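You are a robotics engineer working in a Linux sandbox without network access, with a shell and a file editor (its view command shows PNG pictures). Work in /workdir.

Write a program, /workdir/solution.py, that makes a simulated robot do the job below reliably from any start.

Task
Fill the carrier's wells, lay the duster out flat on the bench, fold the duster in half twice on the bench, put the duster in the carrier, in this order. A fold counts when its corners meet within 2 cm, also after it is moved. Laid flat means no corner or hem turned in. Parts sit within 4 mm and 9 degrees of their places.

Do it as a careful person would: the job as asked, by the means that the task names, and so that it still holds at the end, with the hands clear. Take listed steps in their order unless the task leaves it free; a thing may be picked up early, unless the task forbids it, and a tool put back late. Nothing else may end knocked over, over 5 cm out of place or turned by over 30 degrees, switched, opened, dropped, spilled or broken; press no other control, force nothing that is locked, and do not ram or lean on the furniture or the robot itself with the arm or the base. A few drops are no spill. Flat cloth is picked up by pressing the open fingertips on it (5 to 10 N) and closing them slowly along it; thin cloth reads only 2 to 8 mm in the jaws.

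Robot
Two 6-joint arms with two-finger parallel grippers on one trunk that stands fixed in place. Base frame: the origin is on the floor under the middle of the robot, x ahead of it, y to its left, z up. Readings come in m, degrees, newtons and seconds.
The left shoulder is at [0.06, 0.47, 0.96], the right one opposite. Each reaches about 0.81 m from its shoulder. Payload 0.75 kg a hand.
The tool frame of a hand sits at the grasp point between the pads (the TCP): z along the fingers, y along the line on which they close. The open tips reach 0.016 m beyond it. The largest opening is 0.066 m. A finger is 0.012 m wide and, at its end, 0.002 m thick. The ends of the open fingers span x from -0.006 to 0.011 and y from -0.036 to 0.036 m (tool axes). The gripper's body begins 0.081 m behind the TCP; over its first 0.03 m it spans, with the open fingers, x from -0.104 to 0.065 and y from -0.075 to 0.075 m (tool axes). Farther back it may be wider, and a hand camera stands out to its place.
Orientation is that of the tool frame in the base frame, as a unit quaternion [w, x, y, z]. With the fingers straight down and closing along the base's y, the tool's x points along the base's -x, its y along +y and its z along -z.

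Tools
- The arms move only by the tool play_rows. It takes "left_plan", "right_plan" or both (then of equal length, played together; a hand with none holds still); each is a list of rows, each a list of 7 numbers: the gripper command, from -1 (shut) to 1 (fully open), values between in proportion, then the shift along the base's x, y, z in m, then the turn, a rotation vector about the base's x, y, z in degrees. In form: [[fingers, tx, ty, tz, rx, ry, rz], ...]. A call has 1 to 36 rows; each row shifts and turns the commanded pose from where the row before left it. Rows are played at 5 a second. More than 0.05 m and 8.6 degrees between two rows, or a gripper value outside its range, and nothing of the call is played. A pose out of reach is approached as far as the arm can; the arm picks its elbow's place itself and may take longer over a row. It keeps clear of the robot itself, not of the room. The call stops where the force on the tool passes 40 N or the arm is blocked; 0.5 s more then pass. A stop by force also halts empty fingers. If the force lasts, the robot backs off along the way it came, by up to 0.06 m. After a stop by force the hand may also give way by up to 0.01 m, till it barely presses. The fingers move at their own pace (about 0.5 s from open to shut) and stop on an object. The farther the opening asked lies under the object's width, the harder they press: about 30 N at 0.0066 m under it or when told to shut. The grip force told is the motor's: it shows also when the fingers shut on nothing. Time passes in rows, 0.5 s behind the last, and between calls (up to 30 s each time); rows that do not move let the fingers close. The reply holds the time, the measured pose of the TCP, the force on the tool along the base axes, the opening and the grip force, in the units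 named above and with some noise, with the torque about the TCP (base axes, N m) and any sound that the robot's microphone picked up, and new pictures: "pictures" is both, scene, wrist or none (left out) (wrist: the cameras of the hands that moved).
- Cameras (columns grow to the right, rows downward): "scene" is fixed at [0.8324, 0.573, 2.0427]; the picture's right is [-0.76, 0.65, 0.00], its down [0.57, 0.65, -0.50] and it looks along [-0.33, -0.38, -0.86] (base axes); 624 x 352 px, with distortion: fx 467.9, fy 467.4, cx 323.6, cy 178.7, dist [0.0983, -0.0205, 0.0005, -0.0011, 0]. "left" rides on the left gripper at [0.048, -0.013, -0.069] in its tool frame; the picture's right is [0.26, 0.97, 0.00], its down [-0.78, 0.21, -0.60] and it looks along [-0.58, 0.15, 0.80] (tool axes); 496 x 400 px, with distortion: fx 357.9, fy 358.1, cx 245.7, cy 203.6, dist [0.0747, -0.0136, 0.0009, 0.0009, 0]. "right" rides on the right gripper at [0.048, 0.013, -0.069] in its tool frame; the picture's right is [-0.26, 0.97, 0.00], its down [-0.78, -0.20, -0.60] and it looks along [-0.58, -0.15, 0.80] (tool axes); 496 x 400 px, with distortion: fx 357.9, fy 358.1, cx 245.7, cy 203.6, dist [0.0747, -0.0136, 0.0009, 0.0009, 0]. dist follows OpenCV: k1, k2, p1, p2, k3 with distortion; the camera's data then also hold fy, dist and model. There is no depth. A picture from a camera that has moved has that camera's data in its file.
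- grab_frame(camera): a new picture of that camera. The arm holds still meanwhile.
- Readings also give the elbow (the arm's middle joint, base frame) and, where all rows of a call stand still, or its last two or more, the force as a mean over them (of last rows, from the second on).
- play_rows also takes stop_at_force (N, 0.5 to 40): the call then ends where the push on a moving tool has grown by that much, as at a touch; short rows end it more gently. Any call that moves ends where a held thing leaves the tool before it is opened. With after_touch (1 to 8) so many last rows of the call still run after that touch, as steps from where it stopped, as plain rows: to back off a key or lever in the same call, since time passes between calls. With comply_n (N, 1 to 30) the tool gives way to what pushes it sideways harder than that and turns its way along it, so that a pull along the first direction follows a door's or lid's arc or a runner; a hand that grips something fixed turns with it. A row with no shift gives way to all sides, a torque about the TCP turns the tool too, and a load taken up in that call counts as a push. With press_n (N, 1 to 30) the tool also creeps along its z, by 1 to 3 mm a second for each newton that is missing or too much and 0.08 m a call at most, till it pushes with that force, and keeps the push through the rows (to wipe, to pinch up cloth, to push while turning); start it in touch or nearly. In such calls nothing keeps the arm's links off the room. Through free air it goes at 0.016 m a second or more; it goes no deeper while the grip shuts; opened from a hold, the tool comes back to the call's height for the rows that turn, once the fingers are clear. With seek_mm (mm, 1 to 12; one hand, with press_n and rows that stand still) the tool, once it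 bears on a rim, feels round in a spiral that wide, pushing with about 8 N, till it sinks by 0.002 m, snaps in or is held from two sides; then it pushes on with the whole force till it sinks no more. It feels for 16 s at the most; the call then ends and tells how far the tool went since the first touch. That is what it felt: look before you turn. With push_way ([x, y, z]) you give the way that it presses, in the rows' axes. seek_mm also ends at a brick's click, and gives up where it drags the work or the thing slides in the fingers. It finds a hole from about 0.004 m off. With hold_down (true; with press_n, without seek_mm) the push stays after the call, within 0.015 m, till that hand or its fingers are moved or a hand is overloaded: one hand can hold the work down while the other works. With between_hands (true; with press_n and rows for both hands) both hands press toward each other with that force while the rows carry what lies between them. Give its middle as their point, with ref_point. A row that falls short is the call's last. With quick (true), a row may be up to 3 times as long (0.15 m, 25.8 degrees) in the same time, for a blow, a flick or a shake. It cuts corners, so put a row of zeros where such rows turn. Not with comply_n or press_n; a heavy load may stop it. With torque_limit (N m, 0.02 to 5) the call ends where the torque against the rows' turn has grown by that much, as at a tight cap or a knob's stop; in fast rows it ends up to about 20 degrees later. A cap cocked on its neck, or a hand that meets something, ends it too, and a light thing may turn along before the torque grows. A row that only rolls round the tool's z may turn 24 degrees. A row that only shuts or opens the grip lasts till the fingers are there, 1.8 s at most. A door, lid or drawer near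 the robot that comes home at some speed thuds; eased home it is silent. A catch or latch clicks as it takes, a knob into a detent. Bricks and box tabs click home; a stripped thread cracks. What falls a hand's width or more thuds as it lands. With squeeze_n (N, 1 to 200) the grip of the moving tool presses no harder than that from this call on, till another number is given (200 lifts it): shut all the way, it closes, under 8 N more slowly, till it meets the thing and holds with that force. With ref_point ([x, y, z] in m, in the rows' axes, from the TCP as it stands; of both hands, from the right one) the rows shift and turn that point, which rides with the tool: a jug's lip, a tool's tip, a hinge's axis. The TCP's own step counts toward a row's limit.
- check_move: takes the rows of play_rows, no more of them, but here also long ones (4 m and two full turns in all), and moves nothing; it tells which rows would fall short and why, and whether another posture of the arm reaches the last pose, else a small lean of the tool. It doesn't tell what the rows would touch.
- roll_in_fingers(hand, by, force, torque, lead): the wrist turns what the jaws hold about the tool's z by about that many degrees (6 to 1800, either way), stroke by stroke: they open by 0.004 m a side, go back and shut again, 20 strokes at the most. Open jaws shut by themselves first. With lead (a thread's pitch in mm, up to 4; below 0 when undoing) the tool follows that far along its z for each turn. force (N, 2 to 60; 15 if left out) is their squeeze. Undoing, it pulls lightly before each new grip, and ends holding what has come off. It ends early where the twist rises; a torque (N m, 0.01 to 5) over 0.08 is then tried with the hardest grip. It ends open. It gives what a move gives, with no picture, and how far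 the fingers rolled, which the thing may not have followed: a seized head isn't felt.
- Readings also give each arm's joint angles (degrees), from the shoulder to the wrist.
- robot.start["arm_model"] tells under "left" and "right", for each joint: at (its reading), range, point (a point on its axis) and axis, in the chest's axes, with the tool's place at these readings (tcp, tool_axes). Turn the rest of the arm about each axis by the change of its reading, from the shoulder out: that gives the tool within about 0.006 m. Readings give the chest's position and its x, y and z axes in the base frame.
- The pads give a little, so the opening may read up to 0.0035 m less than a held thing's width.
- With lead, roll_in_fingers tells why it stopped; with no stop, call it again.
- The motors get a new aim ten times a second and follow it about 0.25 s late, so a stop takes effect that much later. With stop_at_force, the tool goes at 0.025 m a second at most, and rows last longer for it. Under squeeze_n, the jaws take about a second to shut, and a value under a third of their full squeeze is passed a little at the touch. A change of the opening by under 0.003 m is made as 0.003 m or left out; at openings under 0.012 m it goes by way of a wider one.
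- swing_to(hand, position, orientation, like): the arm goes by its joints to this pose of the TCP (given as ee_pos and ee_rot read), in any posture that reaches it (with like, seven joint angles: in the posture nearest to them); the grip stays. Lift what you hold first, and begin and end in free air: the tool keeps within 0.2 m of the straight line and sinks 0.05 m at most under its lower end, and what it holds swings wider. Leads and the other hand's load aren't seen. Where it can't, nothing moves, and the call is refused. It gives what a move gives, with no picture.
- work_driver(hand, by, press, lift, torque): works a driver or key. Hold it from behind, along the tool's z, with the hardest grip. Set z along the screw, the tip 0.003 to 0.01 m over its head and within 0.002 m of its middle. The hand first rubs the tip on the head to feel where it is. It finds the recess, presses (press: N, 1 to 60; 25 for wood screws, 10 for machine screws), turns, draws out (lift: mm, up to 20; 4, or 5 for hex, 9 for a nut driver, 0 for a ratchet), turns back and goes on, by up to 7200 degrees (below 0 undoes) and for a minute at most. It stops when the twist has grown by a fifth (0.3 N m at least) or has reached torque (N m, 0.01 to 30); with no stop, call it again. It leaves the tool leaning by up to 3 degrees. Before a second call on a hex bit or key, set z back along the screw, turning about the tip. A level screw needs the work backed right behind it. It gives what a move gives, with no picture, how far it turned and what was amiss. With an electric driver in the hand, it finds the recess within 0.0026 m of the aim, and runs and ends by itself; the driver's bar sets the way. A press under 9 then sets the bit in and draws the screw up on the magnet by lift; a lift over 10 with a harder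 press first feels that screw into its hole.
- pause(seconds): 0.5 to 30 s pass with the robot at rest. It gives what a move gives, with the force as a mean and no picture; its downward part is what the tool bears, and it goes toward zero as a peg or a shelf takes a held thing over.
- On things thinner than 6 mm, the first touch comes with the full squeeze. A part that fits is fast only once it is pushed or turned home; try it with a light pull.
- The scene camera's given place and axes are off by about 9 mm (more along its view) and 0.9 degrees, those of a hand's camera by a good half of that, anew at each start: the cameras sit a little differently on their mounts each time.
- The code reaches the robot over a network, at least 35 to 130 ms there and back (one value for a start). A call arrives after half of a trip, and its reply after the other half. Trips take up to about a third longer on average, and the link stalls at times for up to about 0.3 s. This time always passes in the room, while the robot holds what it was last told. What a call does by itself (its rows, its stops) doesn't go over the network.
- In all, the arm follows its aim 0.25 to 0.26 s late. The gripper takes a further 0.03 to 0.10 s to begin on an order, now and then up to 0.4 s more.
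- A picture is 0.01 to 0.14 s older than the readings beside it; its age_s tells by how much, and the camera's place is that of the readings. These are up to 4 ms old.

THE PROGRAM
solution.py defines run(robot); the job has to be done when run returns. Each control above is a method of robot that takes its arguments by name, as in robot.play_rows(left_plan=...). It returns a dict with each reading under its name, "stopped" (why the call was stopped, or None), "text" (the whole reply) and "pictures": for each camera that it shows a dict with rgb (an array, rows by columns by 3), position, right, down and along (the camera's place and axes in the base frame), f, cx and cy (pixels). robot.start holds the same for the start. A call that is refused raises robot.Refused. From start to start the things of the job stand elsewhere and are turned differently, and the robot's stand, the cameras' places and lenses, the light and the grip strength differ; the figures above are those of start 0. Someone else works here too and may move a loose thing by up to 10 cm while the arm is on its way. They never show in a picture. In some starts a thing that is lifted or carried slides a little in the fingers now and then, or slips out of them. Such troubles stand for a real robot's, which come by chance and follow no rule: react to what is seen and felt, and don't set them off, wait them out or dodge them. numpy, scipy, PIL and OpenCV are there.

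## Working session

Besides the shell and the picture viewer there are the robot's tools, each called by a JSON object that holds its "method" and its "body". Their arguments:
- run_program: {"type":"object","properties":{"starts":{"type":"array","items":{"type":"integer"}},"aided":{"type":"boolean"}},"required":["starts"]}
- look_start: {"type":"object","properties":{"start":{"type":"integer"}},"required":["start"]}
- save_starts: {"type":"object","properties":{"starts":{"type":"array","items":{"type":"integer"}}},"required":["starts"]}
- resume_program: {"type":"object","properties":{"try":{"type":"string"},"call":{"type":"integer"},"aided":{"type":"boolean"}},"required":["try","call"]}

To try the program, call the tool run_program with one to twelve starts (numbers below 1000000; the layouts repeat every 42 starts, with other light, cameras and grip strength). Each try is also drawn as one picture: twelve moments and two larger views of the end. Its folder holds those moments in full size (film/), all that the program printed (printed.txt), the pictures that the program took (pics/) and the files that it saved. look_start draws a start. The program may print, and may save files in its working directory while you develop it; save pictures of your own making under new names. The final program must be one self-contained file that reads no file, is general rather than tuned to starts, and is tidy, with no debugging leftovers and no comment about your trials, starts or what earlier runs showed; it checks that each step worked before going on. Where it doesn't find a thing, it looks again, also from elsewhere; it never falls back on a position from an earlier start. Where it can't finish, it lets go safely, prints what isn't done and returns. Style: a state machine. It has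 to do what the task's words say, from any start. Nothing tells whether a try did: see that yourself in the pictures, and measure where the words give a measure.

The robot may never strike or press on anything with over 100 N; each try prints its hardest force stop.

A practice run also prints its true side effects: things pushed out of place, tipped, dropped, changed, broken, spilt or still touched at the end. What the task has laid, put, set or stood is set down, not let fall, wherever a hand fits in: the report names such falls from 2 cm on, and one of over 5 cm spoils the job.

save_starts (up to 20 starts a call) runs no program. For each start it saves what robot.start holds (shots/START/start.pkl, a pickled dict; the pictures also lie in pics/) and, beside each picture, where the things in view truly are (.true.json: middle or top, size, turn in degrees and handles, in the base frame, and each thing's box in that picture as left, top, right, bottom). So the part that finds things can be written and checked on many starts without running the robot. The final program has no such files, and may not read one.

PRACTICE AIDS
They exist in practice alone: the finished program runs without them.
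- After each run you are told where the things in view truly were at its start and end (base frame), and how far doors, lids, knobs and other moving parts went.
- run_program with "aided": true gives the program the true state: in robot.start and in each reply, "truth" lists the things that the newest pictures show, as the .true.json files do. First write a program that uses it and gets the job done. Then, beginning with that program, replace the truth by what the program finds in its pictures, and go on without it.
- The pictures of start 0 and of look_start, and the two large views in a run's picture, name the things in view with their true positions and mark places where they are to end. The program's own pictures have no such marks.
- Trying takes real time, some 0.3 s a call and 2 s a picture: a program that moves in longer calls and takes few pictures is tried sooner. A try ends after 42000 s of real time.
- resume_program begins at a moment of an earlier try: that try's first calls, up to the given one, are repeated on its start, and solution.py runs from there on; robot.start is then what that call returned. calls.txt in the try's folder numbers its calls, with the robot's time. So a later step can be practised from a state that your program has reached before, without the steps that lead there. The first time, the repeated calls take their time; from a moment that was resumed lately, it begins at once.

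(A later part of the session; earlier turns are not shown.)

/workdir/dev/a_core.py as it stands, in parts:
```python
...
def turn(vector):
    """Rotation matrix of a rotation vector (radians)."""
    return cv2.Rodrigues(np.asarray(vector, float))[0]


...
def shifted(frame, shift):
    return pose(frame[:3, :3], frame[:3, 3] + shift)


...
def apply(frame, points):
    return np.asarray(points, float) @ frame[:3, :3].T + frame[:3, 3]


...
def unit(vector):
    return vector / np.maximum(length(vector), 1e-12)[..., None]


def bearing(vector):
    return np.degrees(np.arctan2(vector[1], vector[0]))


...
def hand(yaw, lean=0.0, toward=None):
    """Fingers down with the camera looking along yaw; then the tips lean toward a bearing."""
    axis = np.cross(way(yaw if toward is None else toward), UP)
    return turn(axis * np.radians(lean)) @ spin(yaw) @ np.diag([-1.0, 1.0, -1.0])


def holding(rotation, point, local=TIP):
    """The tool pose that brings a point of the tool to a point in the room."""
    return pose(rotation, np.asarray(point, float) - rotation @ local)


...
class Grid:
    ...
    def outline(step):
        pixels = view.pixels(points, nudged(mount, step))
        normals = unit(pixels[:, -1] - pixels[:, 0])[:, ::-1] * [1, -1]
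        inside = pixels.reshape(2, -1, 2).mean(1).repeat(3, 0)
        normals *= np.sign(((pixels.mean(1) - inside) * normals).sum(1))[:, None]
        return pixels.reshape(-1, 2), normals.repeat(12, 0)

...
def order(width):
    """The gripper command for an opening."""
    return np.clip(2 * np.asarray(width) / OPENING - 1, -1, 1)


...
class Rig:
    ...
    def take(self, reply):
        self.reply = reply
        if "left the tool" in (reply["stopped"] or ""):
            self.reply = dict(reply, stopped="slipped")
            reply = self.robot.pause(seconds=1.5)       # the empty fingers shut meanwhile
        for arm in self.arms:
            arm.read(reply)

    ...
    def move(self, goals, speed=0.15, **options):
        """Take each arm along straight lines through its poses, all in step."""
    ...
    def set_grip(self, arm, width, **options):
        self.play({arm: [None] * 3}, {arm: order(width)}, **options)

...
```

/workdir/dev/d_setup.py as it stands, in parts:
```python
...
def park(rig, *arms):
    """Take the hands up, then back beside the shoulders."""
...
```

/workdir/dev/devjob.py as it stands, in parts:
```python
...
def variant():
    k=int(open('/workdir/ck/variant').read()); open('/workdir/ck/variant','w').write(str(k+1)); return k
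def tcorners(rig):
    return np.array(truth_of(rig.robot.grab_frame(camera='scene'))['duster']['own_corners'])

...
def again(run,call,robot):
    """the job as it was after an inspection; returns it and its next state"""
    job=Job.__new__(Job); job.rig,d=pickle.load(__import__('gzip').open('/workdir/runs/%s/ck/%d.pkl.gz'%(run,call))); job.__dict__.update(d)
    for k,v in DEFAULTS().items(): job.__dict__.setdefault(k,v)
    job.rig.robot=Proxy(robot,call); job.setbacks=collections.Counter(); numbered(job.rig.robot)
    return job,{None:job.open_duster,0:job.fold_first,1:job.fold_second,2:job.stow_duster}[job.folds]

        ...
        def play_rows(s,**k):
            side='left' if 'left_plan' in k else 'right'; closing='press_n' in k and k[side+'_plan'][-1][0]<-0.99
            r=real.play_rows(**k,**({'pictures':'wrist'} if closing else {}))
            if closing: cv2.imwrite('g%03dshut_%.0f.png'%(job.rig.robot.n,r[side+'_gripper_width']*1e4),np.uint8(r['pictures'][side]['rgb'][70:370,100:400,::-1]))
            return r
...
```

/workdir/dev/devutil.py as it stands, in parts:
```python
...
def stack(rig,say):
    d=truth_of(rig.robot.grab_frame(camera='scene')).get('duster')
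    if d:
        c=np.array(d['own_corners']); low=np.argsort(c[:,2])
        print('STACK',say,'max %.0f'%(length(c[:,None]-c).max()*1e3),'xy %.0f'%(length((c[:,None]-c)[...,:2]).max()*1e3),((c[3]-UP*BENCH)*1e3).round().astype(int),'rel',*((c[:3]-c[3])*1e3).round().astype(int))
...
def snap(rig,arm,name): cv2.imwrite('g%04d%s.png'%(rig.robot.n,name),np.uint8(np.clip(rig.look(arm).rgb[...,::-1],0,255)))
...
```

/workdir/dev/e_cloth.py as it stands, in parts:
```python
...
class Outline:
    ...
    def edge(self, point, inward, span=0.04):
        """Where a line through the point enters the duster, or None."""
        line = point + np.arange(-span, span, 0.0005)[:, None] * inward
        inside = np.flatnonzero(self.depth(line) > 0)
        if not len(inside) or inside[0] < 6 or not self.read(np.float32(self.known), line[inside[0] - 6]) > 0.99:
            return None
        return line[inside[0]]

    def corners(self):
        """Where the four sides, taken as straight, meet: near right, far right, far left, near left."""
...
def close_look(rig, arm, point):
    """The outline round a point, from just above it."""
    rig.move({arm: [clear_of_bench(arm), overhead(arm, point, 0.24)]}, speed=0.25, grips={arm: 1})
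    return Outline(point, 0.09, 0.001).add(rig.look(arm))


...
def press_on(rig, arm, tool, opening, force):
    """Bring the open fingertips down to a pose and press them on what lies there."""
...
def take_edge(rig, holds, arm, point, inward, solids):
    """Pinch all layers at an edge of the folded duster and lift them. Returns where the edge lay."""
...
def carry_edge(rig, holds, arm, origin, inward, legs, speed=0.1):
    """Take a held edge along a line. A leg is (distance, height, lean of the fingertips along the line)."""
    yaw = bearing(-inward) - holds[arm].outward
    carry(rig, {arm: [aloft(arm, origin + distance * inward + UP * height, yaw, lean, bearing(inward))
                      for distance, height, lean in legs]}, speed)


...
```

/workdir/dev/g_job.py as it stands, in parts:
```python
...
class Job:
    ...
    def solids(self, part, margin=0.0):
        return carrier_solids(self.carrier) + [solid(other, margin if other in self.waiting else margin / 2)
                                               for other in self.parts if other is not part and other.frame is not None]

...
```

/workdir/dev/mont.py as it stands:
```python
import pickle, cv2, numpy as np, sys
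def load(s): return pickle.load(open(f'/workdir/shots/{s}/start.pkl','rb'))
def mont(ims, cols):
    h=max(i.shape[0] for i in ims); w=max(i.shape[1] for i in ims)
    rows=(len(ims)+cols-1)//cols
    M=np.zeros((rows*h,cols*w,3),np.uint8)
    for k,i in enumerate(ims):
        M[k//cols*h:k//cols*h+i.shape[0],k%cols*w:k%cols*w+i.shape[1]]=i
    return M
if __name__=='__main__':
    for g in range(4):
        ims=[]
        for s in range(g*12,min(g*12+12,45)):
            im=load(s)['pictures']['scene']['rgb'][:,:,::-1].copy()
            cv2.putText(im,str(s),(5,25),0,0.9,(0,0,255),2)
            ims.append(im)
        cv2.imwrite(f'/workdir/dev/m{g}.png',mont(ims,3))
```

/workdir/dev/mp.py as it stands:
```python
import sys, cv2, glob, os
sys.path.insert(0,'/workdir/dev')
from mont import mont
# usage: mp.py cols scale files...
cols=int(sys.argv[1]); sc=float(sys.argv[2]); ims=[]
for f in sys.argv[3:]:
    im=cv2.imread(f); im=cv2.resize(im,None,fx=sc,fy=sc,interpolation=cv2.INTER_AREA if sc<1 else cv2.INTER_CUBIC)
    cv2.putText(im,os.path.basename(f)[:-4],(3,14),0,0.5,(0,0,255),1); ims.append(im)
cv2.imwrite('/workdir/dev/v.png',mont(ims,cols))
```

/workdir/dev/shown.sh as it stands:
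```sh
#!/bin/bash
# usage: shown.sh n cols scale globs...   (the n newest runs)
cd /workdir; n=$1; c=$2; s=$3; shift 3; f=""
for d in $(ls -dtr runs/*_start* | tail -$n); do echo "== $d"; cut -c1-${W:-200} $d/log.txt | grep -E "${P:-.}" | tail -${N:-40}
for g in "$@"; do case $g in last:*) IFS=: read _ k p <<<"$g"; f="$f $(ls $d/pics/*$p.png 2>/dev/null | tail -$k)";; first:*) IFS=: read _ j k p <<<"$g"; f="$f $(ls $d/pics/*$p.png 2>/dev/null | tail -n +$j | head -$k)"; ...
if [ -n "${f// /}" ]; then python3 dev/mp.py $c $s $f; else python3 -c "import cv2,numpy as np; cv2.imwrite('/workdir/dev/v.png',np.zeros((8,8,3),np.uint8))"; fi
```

{"method": "resume_program", "body": {"try": "100_start13", "call": 433, "aided": true}}

```text
start 13: the program ran to its end; ended at 819 s after 63 calls; force stops 0; side effects: none; picture: runs/127_start13/film.png
truly, at the start (base frame, m): screen spray middle [0.601, -0.429, 0.796], turned -87.0 degrees; contact cleaner middle [0.593, -0.299, 0.791], turned -87.0 degrees; dusting brush middle [0.585, -0.174, 0.784], turned -87.0 degrees; heat paste middle [0.605, -0.494, 0.767], turned -87.0 degrees; solder dispenser middle [0.597, -0.364, 0.775], turned -87.0 degrees; fuse pack middle [0.589, -0.234, 0.77], turned -87.0 degrees; duster middle [0.482, 0.097, 0.761], its own corners [[0.456, 0.102, 0.741], [0.404, 0.032, 0.761], [0.609, 0.074, 0.741], [0.515, 0.204, 0.742]], 24% lying open; bench top [0.582, -0.272, 0.74], turned -88.0 degrees; carrier top [0.395, -0.292, 0.744], turned -88.0 degrees; house-call carrier middle [0.397, -0.357, 0.757], turned -88.0 degrees; long steel tray middle [0.595, -0.334, 0.746], turned -87.0 degrees
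truly, at the end (base frame, m): screen spray middle [0.473, -0.434, 0.796], turned -135.0 degrees; contact cleaner middle [0.475, -0.498, 0.791], turned -103.0 degrees; dusting brush middle [0.404, -0.436, 0.784], turned -144.0 degrees; heat paste middle [0.407, -0.499, 0.767], turned 175.0 degrees; solder dispenser middle [0.335, -0.439, 0.775], turned -95.0 degrees; fuse pack middle [0.336, -0.502, 0.77], turned -88.0 degrees; duster middle [0.368, 0.272, 0.747], its own corners [[0.295, 0.348, 0.745], [0.311, 0.339, 0.747], [0.294, 0.324, 0.761], [0.298, 0.351, 0.741]], 26% lying open; bench top [0.582, -0.272, 0.74], turned -88.0 degrees; carrier top [0.396, -0.292, 0.744], turned -88.0 degrees; house-call carrier middle [0.398, -0.357, 0.757], turned -88.0 degrees; folded blue t-shirt middle [0.484, -0.759, 0.769], turned -87.0 degrees; folded blue t-shirt middle [0.491, -0.766, 0.749], turned -90.0 degrees; long steel tray middle [0.595, -0.334, 0.746], turned -86.0 degrees; blue plug middle [0.29, 0.505, 0.746], turned -88.0 degrees
```

{"method": "resume_program", "body": {"try": "100_start13", "call": 433, "aided": true}}

```text
start 13: the program ran to its end; ended at 890 s after 104 calls; force stops 0; side effects: none; picture: runs/128_start13/film.png
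truly, at the start (base frame, m): screen spray middle [0.601, -0.429, 0.796], turned -87.0 degrees; contact cleaner middle [0.593, -0.299, 0.791], turned -87.0 degrees; dusting brush middle [0.585, -0.174, 0.784], turned -87.0 degrees; heat paste middle [0.605, -0.494, 0.767], turned -87.0 degrees; solder dispenser middle [0.597, -0.364, 0.775], turned -87.0 degrees; fuse pack middle [0.589, -0.234, 0.77], turned -87.0 degrees; duster middle [0.482, 0.097, 0.761], its own corners [[0.456, 0.102, 0.741], [0.404, 0.032, 0.761], [0.609, 0.074, 0.741], [0.515, 0.204, 0.742]], 24% lying open; bench top [0.582, -0.272, 0.74], turned -88.0 degrees; carrier top [0.395, -0.292, 0.744], turned -88.0 degrees; house-call carrier middle [0.397, -0.357, 0.757], turned -88.0 degrees; long steel tray middle [0.595, -0.334, 0.746], turned -87.0 degrees
truly, at the end (base frame, m): screen spray middle [0.473, -0.434, 0.796], turned -135.0 degrees; contact cleaner middle [0.475, -0.498, 0.791], turned -103.0 degrees; dusting brush middle [0.404, -0.436, 0.784], turned -144.0 degrees; heat paste middle [0.407, -0.499, 0.767], turned 175.0 degrees; solder dispenser middle [0.335, -0.439, 0.775], turned -95.0 degrees; fuse pack middle [0.336, -0.502, 0.77], turned -88.0 degrees; duster middle [0.38, -0.288, 0.75], its own corners [[0.287, -0.222, 0.749], [0.291, -0.24, 0.748], [0.286, -0.261, 0.752], [0.286, -0.207, 0.745]], 28% lying open; bench top [0.582, -0.272, 0.74], turned -88.0 degrees; carrier top [0.396, -0.292, 0.744], turned -88.0 degrees; blue plug middle [0.29, 0.505, 0.746], turned -88.0 degrees; white plug middle [0.285, 0.56, 0.746], turned -88.0 degrees; yellow plug middle [0.292, 0.615, 0.746], turned -88.0 degrees; blue lead middle [0.421, 0.507, 0.743]; white lead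 middle [0.419, 0.562, 0.743]; yellow lead middle [0.417, 0.618, 0.743]; blue plug middle [0.552, 0.513, 0.746], turned -88.0 degrees
```

```bash
cd /workdir && P='STACK|PINCH|#|STOP|TRUE|HEM|IN ' W=150 N=34 dev/shown.sh 2 5 0.55 'g*low.png' 'top_*.png'
```

```text
== runs/127_start13
442    PINCH r t=733 tip [0.292 0.023 0.76 ] lean 3 str 0.88 F [ 0.3  1.3 -3.5] w 1.9  
450    PINCH l t=746 tip [0.283 0.296 0.764] lean 4 str 0.46 F [-0.3  0.3 -3.4] w 1.8  
472    TRUE open 0.52 top 0.754 pairs(01 12 23 30 02 13) [325.  17. 332.   6. 330. 327.] z [ 6. 14.  1.  1.]
480    PINCH l t=797 tip [0.368 0.062 0.763] lean 3 str 0.86 F [ 0.8 -1.  -2.5] w 3.0  
485    HEM left 11 [0.0485 0.0102]
487 STACK low max 61 xy 48 [296 347   1] rel [-3 -3  4] [ 24 -15  35] [ 24 -41  38]
496    TRUE open 0.26 top 0.768 pairs(01 12 23 30 02 13) [18. 27. 34.  6. 29. 19.] z [ 5.  7. 21.  1.]
== runs/128_start13
442    PINCH r t=734 tip [0.292 0.021 0.761] lean 3 str 0.88 F [ 0.5  1.5 -3.5] w 1.9  
450    PINCH l t=746 tip [0.281 0.297 0.763] lean 3 str 0.46 F [-0.6  0.6 -3.3] w 1.1  
472    TRUE open 0.51 top 0.752 pairs(01 12 23 30 02 13) [323.  14. 327.   5. 325. 325.] z [ 6. 12.  1.  1.]
480    PINCH l t=797 tip [0.362 0.07  0.763] lean 3 str 0.85 F [ 0.4 -0.5 -3.1] w 4.6  
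485    HEM left 8 [0.0377 0.0037]
487 STACK low max 65 xy 50 [294 354   1] rel [-1 -3  5] [ 37 -16  27] [ 11 -49  42]
496    TRUE open 0.26 top 0.764 pairs(01 12 23 30 02 13) [19. 18. 18.  4. 14. 19.] z [ 3.  8. 13.  1.]
497 STACK packet max 19 xy 18 [293 354   1] rel [ 0 -3  2] [18  0  7] [  5 -12  12]
505    PINCH l t=834 tip [0.379 0.228 0.766] lean 3 str 0.68 F [ 0.9 -1.3 -2.8] w 3.7  
517    TRUE open 0.25 top 0.768 pairs(01 12 23 30 02 13) [18. 21. 19.  6. 14. 16.] z [ 2.  3. 11.  1.]
518 STACK packet max 21 xy 20 [266 191   1] rel [-1 -6  1] [16 -1  2] [  3 -16  10]
527    PINCH r t=871 tip [0.366 0.087 0.764] lean 25 str 0.96 F [ 1.5  4.7 -2.4] w 6.4  
531 STACK taken max 24 xy 23 [265 195   1] rel [-1 -5  1] [16  0  2] [  0 -17   8]
535 STACK STOWED max 54 xy 54 [ 286 -207    5] rel [  1 -15   4] [  5 -33   3] [  0 -54   7]
537    TRUE open 0.28 top 0.776 pairs(01 12 23 30 02 13) [18. 22. 54. 16. 39. 34.] z [ 9.  8. 12.  5.]
537 IN [-0.0798 -0.0891  0.0862 -0.0497  0.0589  0.116  -0.1178  0.0903]
```

View /workdir/dev/v.png

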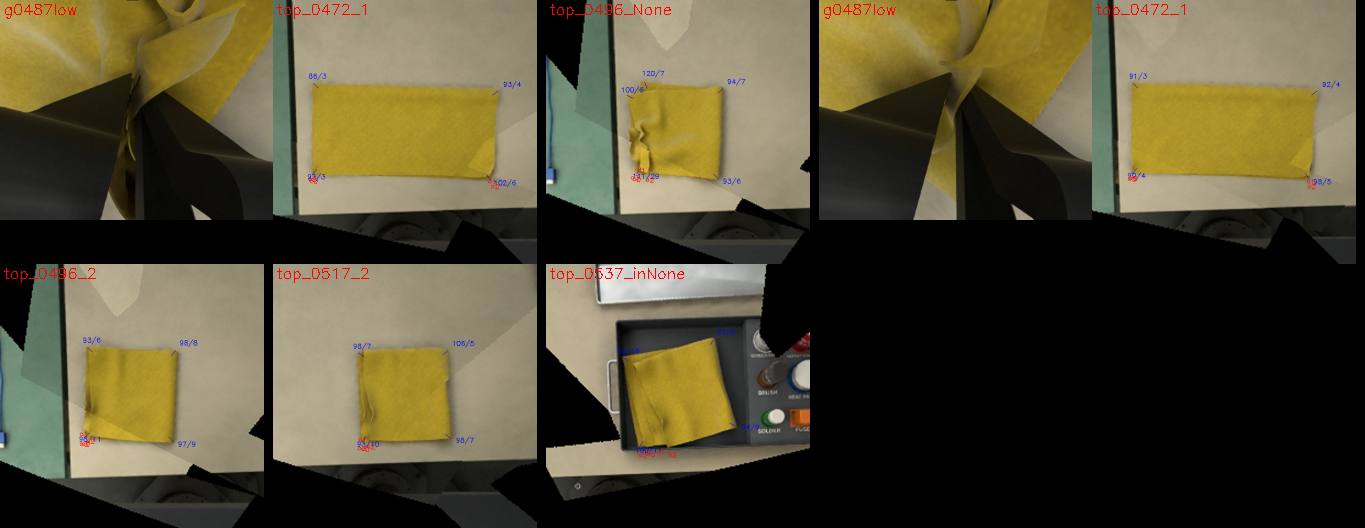

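```bash
cd /workdir && echo 0 > ck/variant && cat > solution.py <<'EOF'
import sys; sys.path.insert(0,'/workdir/dev')
from x_pack import *
V=[[(30,230,50,10),(20,170,55,15),(0,140,55,20),(0,110,55,20),(0,85,48,20),(0,60,40,20),(0,35,35,20),(0,10,30,15),(0,-10,25,10),(0,-30,16,3)],
   [(0,300,165,0),(0,160,165,0),(0,140,140,0),(0,100,135,0),(0,75,125,0),(0,55,105,5),(0,30,80,10),(0,5,55,15),(0,-15,35,10),(0,-30,16,3)],
   [(30,230,60,10),(20,170,75,15),(0,140,80,20),(0,110,85,20),(0,85,90,20),(0,60,90,20),(0,35,85,20),(0,10,70,15),(0,-15,45,10),(0,-35,16,3)]]
@guarded
def run(robot):
    k=variant(); job,st=again('128_start13',517,robot); rig=job.rig; R=rig.right; corners=job.outline.corners(); c=job.carrier
    crease, inward = corners[:2].mean(0), np.cross(UP, unit(corners[1] - corners[0])); park(rig,rig.left)
    take_edge(rig,job.holds,R,crease,inward,job.solids(None)); stack(rig,'taken'); m=apply(c,COMPARTMENT)
    for x,y,z,l in V[k]:
        carry_edge(rig,job.holds,R,m+x/1e3*c[:3,0],c[:3,1],[(y/1e3,z/1e3,l)],speed=0.07); stack(rig,'%d %d'%(y,z))
    rig.set_grip(R,GAPE); rig.move({R:shifted(R.tool,[0,-0.02,0.1])}); stack(rig,'off')
EOF
```

```text
(no output)
```

{"method": "resume_program", "body": {"try": "128_start13", "call": 517, "aided": true}}

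```text
start 13: the program ran to its end; ended at 892 s after 36 calls; force stops 0; side effects: none; picture: runs/129_start13/film.png
truly, at the start (base frame, m): screen spray middle [0.601, -0.429, 0.796], turned -87.0 degrees; contact cleaner middle [0.593, -0.299, 0.791], turned -87.0 degrees; dusting brush middle [0.585, -0.174, 0.784], turned -87.0 degrees; heat paste middle [0.605, -0.494, 0.767], turned -87.0 degrees; solder dispenser middle [0.597, -0.364, 0.775], turned -87.0 degrees; fuse pack middle [0.589, -0.234, 0.77], turned -87.0 degrees; duster middle [0.482, 0.097, 0.761], its own corners [[0.456, 0.102, 0.741], [0.404, 0.032, 0.761], [0.609, 0.074, 0.741], [0.515, 0.204, 0.742]], 24% lying open; bench top [0.582, -0.272, 0.74], turned -88.0 degrees; carrier top [0.395, -0.292, 0.744], turned -88.0 degrees; house-call carrier middle [0.397, -0.357, 0.757], turned -88.0 degrees; long steel tray middle [0.595, -0.334, 0.746], turned -87.0 degrees
truly, at the end (base frame, m): screen spray middle [0.473, -0.434, 0.796], turned -135.0 degrees; contact cleaner middle [0.475, -0.498, 0.791], turned -103.0 degrees; dusting brush middle [0.404, -0.436, 0.784], turned -144.0 degrees; heat paste middle [0.407, -0.499, 0.767], turned 175.0 degrees; solder dispenser middle [0.335, -0.439, 0.775], turned -95.0 degrees; fuse pack middle [0.336, -0.502, 0.77], turned -88.0 degrees; duster middle [0.383, -0.276, 0.75], its own corners [[0.285, -0.212, 0.759], [0.297, -0.225, 0.751], [0.288, -0.253, 0.751], [0.285, -0.208, 0.756]], 28% lying open; bench top [0.582, -0.272, 0.74], turned -88.0 degrees; carrier top [0.396, -0.292, 0.744], turned -88.0 degrees; house-call carrier middle [0.398, -0.357, 0.757], turned -88.0 degrees; long steel tray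 middle [0.595, -0.334, 0.746], turned -86.0 degrees; blue plug middle [0.29, 0.505, 0.746], turned -88.0 degrees; white plug middle [0.285, 0.56, 0.746], turned -88.0 degrees; yellow plug middle [0.292, 0.615, 0.746], turned -88.0 degrees; blue lead middle [0.421, 0.507, 0.743]; white lead middle [0.419, 0.562, 0.743]
```

{"method": "resume_program", "body": {"try": "128_start13", "call": 517, "aided": true}}

```text
start 13: the program ran to its end; ended at 893 s after 36 calls; force stops 0; side effects: none; picture: runs/130_start13/film.png
truly, at the start (base frame, m): screen spray middle [0.601, -0.429, 0.796], turned -87.0 degrees; contact cleaner middle [0.593, -0.299, 0.791], turned -87.0 degrees; dusting brush middle [0.585, -0.174, 0.784], turned -87.0 degrees; heat paste middle [0.605, -0.494, 0.767], turned -87.0 degrees; solder dispenser middle [0.597, -0.364, 0.775], turned -87.0 degrees; fuse pack middle [0.589, -0.234, 0.77], turned -87.0 degrees; duster middle [0.482, 0.097, 0.761], its own corners [[0.456, 0.102, 0.741], [0.404, 0.032, 0.761], [0.609, 0.074, 0.741], [0.515, 0.204, 0.742]], 24% lying open; bench top [0.582, -0.272, 0.74], turned -88.0 degrees; carrier top [0.395, -0.292, 0.744], turned -88.0 degrees; house-call carrier middle [0.397, -0.357, 0.757], turned -88.0 degrees; long steel tray middle [0.595, -0.334, 0.746], turned -87.0 degrees
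truly, at the end (base frame, m): screen spray middle [0.473, -0.434, 0.796], turned -135.0 degrees; contact cleaner middle [0.475, -0.498, 0.791], turned -103.0 degrees; dusting brush middle [0.404, -0.436, 0.784], turned -144.0 degrees; heat paste middle [0.407, -0.499, 0.767], turned 175.0 degrees; solder dispenser middle [0.335, -0.439, 0.775], turned -95.0 degrees; fuse pack middle [0.336, -0.502, 0.77], turned -88.0 degrees; duster middle [0.395, -0.233, 0.763], its own corners [[0.425, -0.071, 0.76], [0.432, -0.103, 0.765], [0.288, -0.266, 0.747], [0.347, -0.193, 0.745]], 31% lying open; bench top [0.582, -0.272, 0.74], turned -88.0 degrees; carrier top [0.396, -0.292, 0.744], turned -88.0 degrees; house-call carrier middle [0.398, -0.357, 0.757], turned -88.0 degrees; long steel tray middle [0.595, -0.334, 0.746], turned -86.0 degrees; blue plug middle [0.29, 0.505, 0.746], turned -88.0 degrees; white plug middle [0.285, 0.56, 0.746], turned -88.0 degrees; yellow plug middle [0.292, 0.615, 0.746], turned -88.0 degrees; blue lead middle [0.421, 0.507, 0.743]; white lead middle [0.419, 0.562, 0.743]
```

{"method": "resume_program", "body": {"try": "128_start13", "call": 517, "aided": true}}

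```text
start 13: the program ran to its end; ended at 893 s after 36 calls; force stops 0; side effects: none; picture: runs/131_start13/film.png
truly, at the start (base frame, m): screen spray middle [0.601, -0.429, 0.796], turned -87.0 degrees; contact cleaner middle [0.593, -0.299, 0.791], turned -87.0 degrees; dusting brush middle [0.585, -0.174, 0.784], turned -87.0 degrees; heat paste middle [0.605, -0.494, 0.767], turned -87.0 degrees; solder dispenser middle [0.597, -0.364, 0.775], turned -87.0 degrees; fuse pack middle [0.589, -0.234, 0.77], turned -87.0 degrees; duster middle [0.482, 0.097, 0.761], its own corners [[0.456, 0.102, 0.741], [0.404, 0.032, 0.761], [0.609, 0.074, 0.741], [0.515, 0.204, 0.742]], 24% lying open; bench top [0.582, -0.272, 0.74], turned -88.0 degrees; carrier top [0.395, -0.292, 0.744], turned -88.0 degrees; house-call carrier middle [0.397, -0.357, 0.757], turned -88.0 degrees; long steel tray middle [0.595, -0.334, 0.746], turned -87.0 degrees
truly, at the end (base frame, m): screen spray middle [0.473, -0.434, 0.796], turned -135.0 degrees; contact cleaner middle [0.475, -0.498, 0.791], turned -103.0 degrees; dusting brush middle [0.404, -0.436, 0.784], turned -144.0 degrees; heat paste middle [0.407, -0.499, 0.767], turned 175.0 degrees; solder dispenser middle [0.335, -0.44, 0.775], turned -95.0 degrees; fuse pack middle [0.336, -0.502, 0.77], turned -88.0 degrees; duster middle [0.383, -0.296, 0.75], its own corners [[0.286, -0.236, 0.75], [0.288, -0.258, 0.747], [0.287, -0.277, 0.754], [0.285, -0.22, 0.745]], 28% lying open; bench top [0.582, -0.272, 0.74], turned -88.0 degrees; carrier top [0.396, -0.292, 0.744], turned -88.0 degrees; house-call carrier middle [0.398, -0.357, 0.757], turned -88.0 degrees; long steel tray middle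 [0.595, -0.334, 0.746], turned -86.0 degrees; blue plug middle [0.29, 0.505, 0.746], turned -88.0 degrees; white plug middle [0.285, 0.56, 0.746], turned -88.0 degrees; yellow plug middle [0.292, 0.615, 0.746], turned -88.0 degrees; blue lead middle [0.421, 0.507, 0.743]; white lead middle [0.419, 0.562, 0.743]
```

```bash
cd /workdir && P='STACK|PINCH|#|STOP|TRUE|HEM|IN ' W=150 N=34 dev/shown.sh 3 5 0.55 | sed 's/^[0-9]* STACK//; s/max.*xy [0-9]*//; s/  */ /g'
```

```text
== runs/129_start13
526 PINCH r t=870 tip [0.365 0.086 0.765] lean 25 str 0.96 F [-0.6 1.3 -3.2] w 7.8 
 taken [264 195 1] rel [-1 -5 1] [17 0 3] [ 1 -19 8]
 230 50 [286 2 1] rel [ 1 -4 3] [ 15 -14 3] [ 16 -39 8]
 170 55 [288 -48 1] rel [ 1 -4 2] [ 15 -15 3] [ 14 -41 9]
 140 55 [272 -77 1] rel [ 1 -4 3] [ 14 -15 3] [ 11 -41 8]
 110 55 [ 265 -107 1] rel [ 1 -4 3] [ 16 -15 3] [ 16 -45 8]
 85 48 [ 269 -118 1] rel [ 1 -4 2] [ 17 -15 4] [ 13 -40 17]
 60 40 [ 275 -131 1] rel [ 1 -4 2] [ 17 -16 7] [ 9 -36 30]
 35 35 [ 282 -161 3] rel [-1 6 12] [14 -4 26] [ 6 -30 39]
 10 30 [ 284 -198 39] rel [ 0 -2 1] [ 11 -3 -15] [ 2 -26 -23]
 -10 25 [ 284 -193 20] rel [ 0 -5 5] [ 12 -16 -7] [ 3 -44 -10]
 -30 16 [ 285 -208 16] rel [ 0 -4 3] [ 12 -17 -5] [ 4 -46 -5]
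 off [ 285 -208 16] rel [ 0 -4 3] [ 12 -17 -5] [ 3 -45 -5]
== runs/130_start13
526 PINCH r t=870 tip [0.366 0.083 0.76 ] lean 25 str 0.96 F [ 1.8 1. -3.8] w 7.7 
 taken [267 196 1] rel [-2 -4 1] [16 0 3] [ 1 -17 9]
 300 165 [354 -68 29] rel [-24 129 -26] [ -6 112 -26] [-53 52 60]
 160 165 [ 331 -151 30] rel [ 53 158 -7] [ 57 143 -22] [-1 60 63]
 140 140 [ 337 -180 33] rel [ 47 184 -11] [ 51 168 -26] [-8 69 29]
 100 135 [ 339 -179 33] rel [ 48 178 -13] [ 52 159 -27] [-8 42 30]
 75 125 [ 339 -179 32] rel [ 56 168 -12] [ 63 150 -27] [-12 11 23]
 55 105 [ 339 -179 32] rel [ 57 168 -12] [ 64 148 -27] [-19 6 15]
 30 80 [ 339 -180 33] rel [ 60 165 -12] [ 73 138 -25] [-43 -44 -14]
 5 55 [ 334 -178 34] rel [ 77 147 -11] [ 87 117 -20] [-37 -59 -29]
 -15 35 [ 333 -184 5] rel [ 87 133 16] [ 94 101 17] [-42 -72 5]
 -30 16 [ 347 -193 5] rel [ 77 122 16] [85 90 22] [-54 -67 5]
 off [ 347 -193 5] rel [ 78 122 15] [85 90 20] [-59 -73 2]
== runs/131_start13
526 PINCH r t=870 tip [0.366 0.087 0.76 ] lean 25 str 0.96 F [-0.4 2. -3.4] w 6.6 
 taken [265 196 1] rel [-1 -5 1] [ 9 -5 3] [ -3 -25 7]
 230 60 [302 2 1] rel [ 0 -5 2] [ 6 -21 4] [ 4 -42 15]
 170 75 [299 -68 1] rel [ 1 -5 2] [ 8 -21 5] [ 7 -42 20]
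 140 80 [282 -99 1] rel [ 0 -6 2] [ 7 -24 7] [ 5 -47 21]
 110 85 [ 281 -124 1] rel [ 1 -10 1] [ 8 -29 8] [ 7 -50 25]
 85 90 [ 285 -137 1] rel [ 2 -11 6] [ 7 -28 21] [ 4 -49 38]
 60 90 [ 287 -147 3] rel [ 1 -10 12] [ 4 -27 29] [ -1 -49 44]
 35 85 [ 284 -181 36] rel [ 2 -16 -2] [ 7 -37 -7] [ 6 -63 -1]
 10 70 [ 285 -208 5] rel [ 0 -16 2] [ 4 -38 3] [ 3 -61 11]
 -15 45 [ 285 -208 5] rel [ 1 -16 3] [ 3 -38 2] [ 2 -59 8]
 -35 16 [ 286 -220 5] rel [ 0 -17 5] [ 2 -39 2] [ 1 -57 9]
 off [ 285 -220 5] rel [ 1 -16 5] [ 3 -38 2] [ 2 -57 9]
```

```bash
cd /workdir && python3 dev/mp.py 3 0.8 runs/128_start13/g*edge.png runs/129_start13/g*edge.png runs/130_start13/g*edge.png runs/127_start13/g*edge.png
```

```text
(no output)
```

View /workdir/dev/v.png

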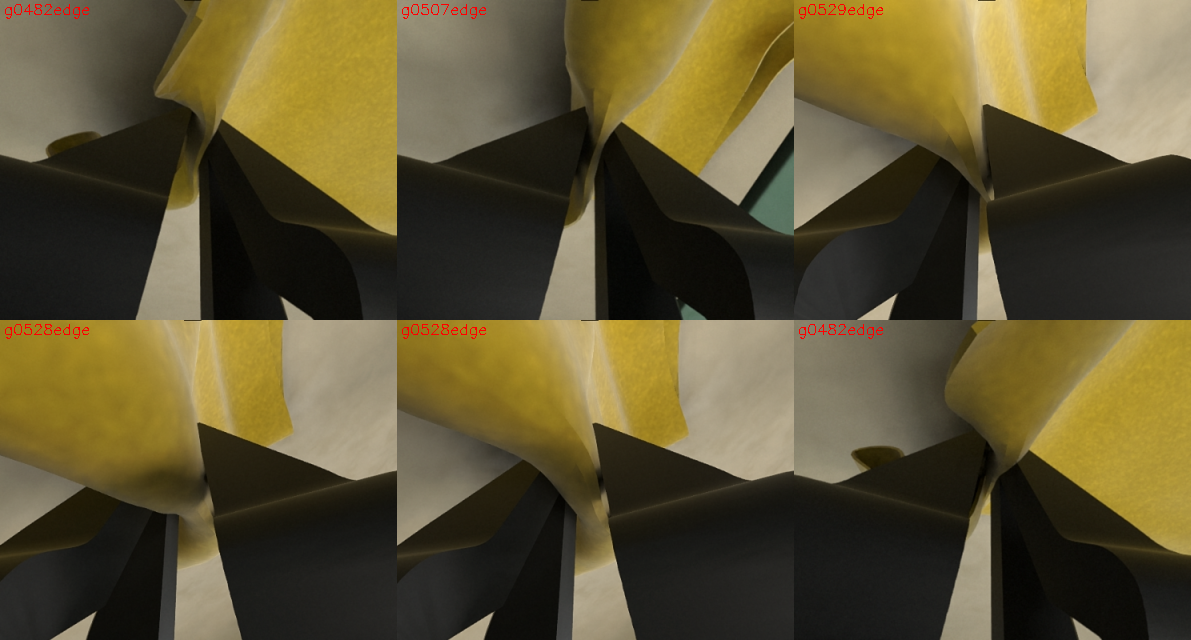

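```bash
cd /workdir && cat >> dev/x_pack.py <<'EOF'
def rock_take(job,arm,dh,cap,lean,gape=0.06,follow=1.0,ch=0,drag=0.035,force=7):
    rig=job.rig; Y=job.Y; c0=tcorners(rig)
    p=close_look(rig,arm,job.p).edge(job.p,Y); yaw=bearing(Y)-90+ch; C=way(yaw+90); inner=p+(gape-0.008)*C
    def at(w,shift=np.zeros(3)):
        rot=turn(np.cross(C,UP)*min(np.arcsin(min(dh/w,1)),np.radians(cap)))@hand(yaw,lean)
        return holding(rot,inner+shift+(follow-1)*(gape-w)/2*C,TIP+np.array([0,w/2,0]))
    press_on(rig,arm,shifted(at(gape),UP*dh),gape,force)
    widths=np.r_[np.arange(gape-0.005,0.006,-0.005),0,0]; T=[at(max(w,0.006)) for w in np.r_[gape,widths]]
    rows=[[float(v) for v in (order(w),*gap(a,b)[3:],*np.degrees(gap(a,b)[:3]))] for w,a,b in zip(widths,T,T[1:])]
    rig.take(rig.robot.play_rows(**{arm.side+'_plan':rows},press_n=force,push_way=DOWN)); arm.grip=-1.0; c1=tcorners(rig)
    rig.move({arm:at(0.006,UP*0.05)},speed=0.08); snap(rig,arm,'a'); w=arm.width
    rig.move({arm:[at(0.006,UP*0.06-(drag-0.01)*Y),at(0.006,UP*0.018-(drag+0.005)*Y)]},speed=0.08)
    rig.set_grip(arm,GAPE); rig.move({arm:[at(0.006,UP*z-(drag+d)*Y) for z,d in ((0.025,0.015),(0.035,0.04),(0.1,0.04))]},speed=0.08); c2=tcorners(rig)
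    job.p=p-drag*Y; d=lambda a,b:(((b-a)@Y)[[3,0,1,2]]*1e3).round().astype(int)
    print('ROCK',dh,cap,lean,gape,follow,ch,'w %.1f'%(w*1e3),'shut',d(c0,c1),'all',d(c0,c2))
def rock_setup(job):
    q=job.outline.corners(); job.Y=np.cross(UP,unit(q[1]-q[0])); job.p=q[:2].mean(0); park(job.rig,job.rig.left)
EOF
echo 0 > ck/variant && cat > solution.py <<'EOF'
import sys; sys.path.insert(0,'/workdir/dev')
from x_pack import *
@guarded
def run(robot):
    k=variant(); job,st=again('128_start13',517,robot); rock_setup(job)
    for lean in (25,25,0,0): rock_take(job,job.rig.right,*((0.005,12),(0.007,16),(0.0042,4))[k],lean)
EOF
```

```text
(no output)
```

{"method": "resume_program", "body": {"try": "128_start13", "call": 517, "aided": true}}

```text
start 13: the program ran to its end; ended at 942 s after 61 calls; force stops 0; side effects: none; picture: runs/132_start13/film.png
truly, at the start (base frame, m): screen spray middle [0.601, -0.429, 0.796], turned -87.0 degrees; contact cleaner middle [0.593, -0.299, 0.791], turned -87.0 degrees; dusting brush middle [0.585, -0.174, 0.784], turned -87.0 degrees; heat paste middle [0.605, -0.494, 0.767], turned -87.0 degrees; solder dispenser middle [0.597, -0.364, 0.775], turned -87.0 degrees; fuse pack middle [0.589, -0.234, 0.77], turned -87.0 degrees; duster middle [0.482, 0.097, 0.761], its own corners [[0.456, 0.102, 0.741], [0.404, 0.032, 0.761], [0.609, 0.074, 0.741], [0.515, 0.204, 0.742]], 24% lying open; bench top [0.582, -0.272, 0.74], turned -88.0 degrees; carrier top [0.395, -0.292, 0.744], turned -88.0 degrees; house-call carrier middle [0.397, -0.357, 0.757], turned -88.0 degrees; long steel tray middle [0.595, -0.334, 0.746], turned -87.0 degrees
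truly, at the end (base frame, m): screen spray middle [0.473, -0.434, 0.796], turned -135.0 degrees; contact cleaner middle [0.475, -0.498, 0.791], turned -103.0 degrees; dusting brush middle [0.404, -0.436, 0.784], turned -144.0 degrees; heat paste middle [0.407, -0.499, 0.767], turned 175.0 degrees; solder dispenser middle [0.335, -0.439, 0.775], turned -95.0 degrees; fuse pack middle [0.336, -0.502, 0.77], turned -88.0 degrees; duster middle [0.34, -0.009, 0.746], its own corners [[0.241, 0.052, 0.742], [0.255, 0.053, 0.746], [0.238, 0.008, 0.751], [0.241, 0.057, 0.741]], 26% lying open; bench top [0.582, -0.272, 0.74], turned -88.0 degrees; carrier top [0.396, -0.292, 0.744], turned -88.0 degrees; blue plug middle [0.29, 0.505, 0.746], turned -88.0 degrees; white plug middle [0.285, 0.56, 0.746], turned -88.0 degrees; yellow plug middle [0.292, 0.615, 0.746], turned -88.0 degrees; blue lead middle [0.421, 0.507, 0.743]; white lead middle [0.419, 0.562, 0.743]; yellow lead middle [0.417, 0.618, 0.743]; blue plug middle [0.552, 0.513, 0.746], turned -88.0 degrees
```

{"method": "resume_program", "body": {"try": "128_start13", "call": 517, "aided": true}}

```text
start 13: the program ran to its end; ended at 943 s after 61 calls; force stops 0; side effects: none; picture: runs/133_start13/film.png
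truly, at the start (base frame, m): screen spray middle [0.601, -0.429, 0.796], turned -87.0 degrees; contact cleaner middle [0.593, -0.299, 0.791], turned -87.0 degrees; dusting brush middle [0.585, -0.174, 0.784], turned -87.0 degrees; heat paste middle [0.605, -0.494, 0.767], turned -87.0 degrees; solder dispenser middle [0.597, -0.364, 0.775], turned -87.0 degrees; fuse pack middle [0.589, -0.234, 0.77], turned -87.0 degrees; duster middle [0.482, 0.097, 0.761], its own corners [[0.456, 0.102, 0.741], [0.404, 0.032, 0.761], [0.609, 0.074, 0.741], [0.515, 0.204, 0.742]], 24% lying open; bench top [0.582, -0.272, 0.74], turned -88.0 degrees; carrier top [0.395, -0.292, 0.744], turned -88.0 degrees; house-call carrier middle [0.397, -0.357, 0.757], turned -88.0 degrees; long steel tray middle [0.595, -0.334, 0.746], turned -87.0 degrees
truly, at the end (base frame, m): screen spray middle [0.473, -0.434, 0.796], turned -135.0 degrees; contact cleaner middle [0.475, -0.498, 0.791], turned -103.0 degrees; dusting brush middle [0.404, -0.436, 0.784], turned -144.0 degrees; heat paste middle [0.407, -0.499, 0.767], turned 175.0 degrees; solder dispenser middle [0.335, -0.439, 0.775], turned -95.0 degrees; fuse pack middle [0.336, -0.502, 0.77], turned -88.0 degrees; duster middle [0.346, 0.047, 0.746], its own corners [[0.259, 0.122, 0.743], [0.273, 0.12, 0.746], [0.262, 0.1, 0.75], [0.258, 0.13, 0.741]], 26% lying open; bench top [0.582, -0.272, 0.74], turned -88.0 degrees; carrier top [0.396, -0.292, 0.744], turned -88.0 degrees; blue plug middle [0.29, 0.505, 0.746], turned -88.0 degrees; white plug middle [0.285, 0.56, 0.746], turned -88.0 degrees; yellow plug middle [0.292, 0.615, 0.746], turned -88.0 degrees; blue lead middle [0.421, 0.507, 0.743]; white lead middle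 [0.419, 0.562, 0.743]; yellow lead middle [0.417, 0.618, 0.743]; blue plug middle [0.552, 0.513, 0.746], turned -88.0 degrees
```

{"method": "resume_program", "body": {"try": "128_start13", "call": 517, "aided": true}}

```text
start 13: the program ran to its end; ended at 942 s after 61 calls; force stops 0; side effects: none; picture: runs/134_start13/film.png
truly, at the start (base frame, m): screen spray middle [0.601, -0.429, 0.796], turned -87.0 degrees; contact cleaner middle [0.593, -0.299, 0.791], turned -87.0 degrees; dusting brush middle [0.585, -0.174, 0.784], turned -87.0 degrees; heat paste middle [0.605, -0.494, 0.767], turned -87.0 degrees; solder dispenser middle [0.597, -0.364, 0.775], turned -87.0 degrees; fuse pack middle [0.589, -0.234, 0.77], turned -87.0 degrees; duster middle [0.482, 0.097, 0.761], its own corners [[0.456, 0.102, 0.741], [0.404, 0.032, 0.761], [0.609, 0.074, 0.741], [0.515, 0.204, 0.742]], 24% lying open; bench top [0.582, -0.272, 0.74], turned -88.0 degrees; carrier top [0.395, -0.292, 0.744], turned -88.0 degrees; house-call carrier middle [0.397, -0.357, 0.757], turned -88.0 degrees; long steel tray middle [0.595, -0.334, 0.746], turned -87.0 degrees
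truly, at the end (base frame, m): screen spray middle [0.473, -0.434, 0.796], turned -135.0 degrees; contact cleaner middle [0.475, -0.498, 0.791], turned -103.0 degrees; dusting brush middle [0.404, -0.436, 0.784], turned -144.0 degrees; heat paste middle [0.407, -0.499, 0.767], turned 175.0 degrees; solder dispenser middle [0.335, -0.439, 0.775], turned -95.0 degrees; fuse pack middle [0.336, -0.502, 0.77], turned -88.0 degrees; duster middle [0.351, -0.015, 0.75], its own corners [[0.262, 0.064, 0.744], [0.271, 0.049, 0.744], [0.269, 0.023, 0.752], [0.262, 0.062, 0.741]], 25% lying open; bench top [0.582, -0.272, 0.74], turned -88.0 degrees; carrier top [0.396, -0.292, 0.744], turned -88.0 degrees; blue plug middle [0.29, 0.505, 0.746], turned -88.0 degrees; white plug middle [0.285, 0.56, 0.746], turned -88.0 degrees; yellow plug middle [0.292, 0.615, 0.746], turned -88.0 degrees; blue lead middle [0.421, 0.507, 0.743]; white lead middle [0.419, 0.562, 0.743]; yellow lead middle [0.417, 0.618, 0.743]; blue plug middle [0.552, 0.513, 0.746], turned -88.0 degrees
```

```bash
cd /workdir && P='ROCK|#|STOP' W=150 N=34 dev/shown.sh 3 4 0.5 'g*.png'
```

```text
== runs/132_start13
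533 ROCK 0.005 12 25 0.06 1.0 0 w 4.0 shut [17 17 18 12] all [-29 -28 -28 -33]
548 ROCK 0.005 12 25 0.06 1.0 0 w 3.8 shut [12 12 13 12] all [-29 -29 -32 -32]
563 ROCK 0.005 12 0 0.06 1.0 0 w 3.7 shut [13 13 13 -5] all [-40 -40 -40 -57]
578 ROCK 0.005 12 0 0.06 1.0 0 w 4.3 shut [ 1  1  0 -3] all [-36 -36 -37 -45]
== runs/133_start13
533 ROCK 0.007 16 25 0.06 1.0 0 w 3.5 shut [36 37 35 29] all [ -7  -7 -11 -15]
548 ROCK 0.007 16 25 0.06 1.0 0 w 7.8 shut [24 23 23 22] all [-11 -13 -13 -14]
563 ROCK 0.007 16 0 0.06 1.0 0 w 7.0 shut [16 17 16 16] all [-23 -22 -23 -23]
578 ROCK 0.007 16 0 0.06 1.0 0 w 7.2 shut [13 12 13 12] all [-20 -21 -23 -23]
== runs/134_start13
533 ROCK 0.0042 4 25 0.06 1.0 0 w 7.4 shut [2 4 4 3] all [-17 -16 -33 -40]
548 ROCK 0.0042 4 25 0.06 1.0 0 w 3.4 shut [-2  0  0 -1] all [-32 -31 -31 -31]
563 ROCK 0.0042 4 0 0.06 1.0 0 w 3.8 shut [4 5 5 4] all [-44 -42 -44 -49]
578 ROCK 0.0042 4 0 0.06 1.0 0 w 3.5 shut [ 5  7  7 14] all [-36 -32 -33 -32]
```

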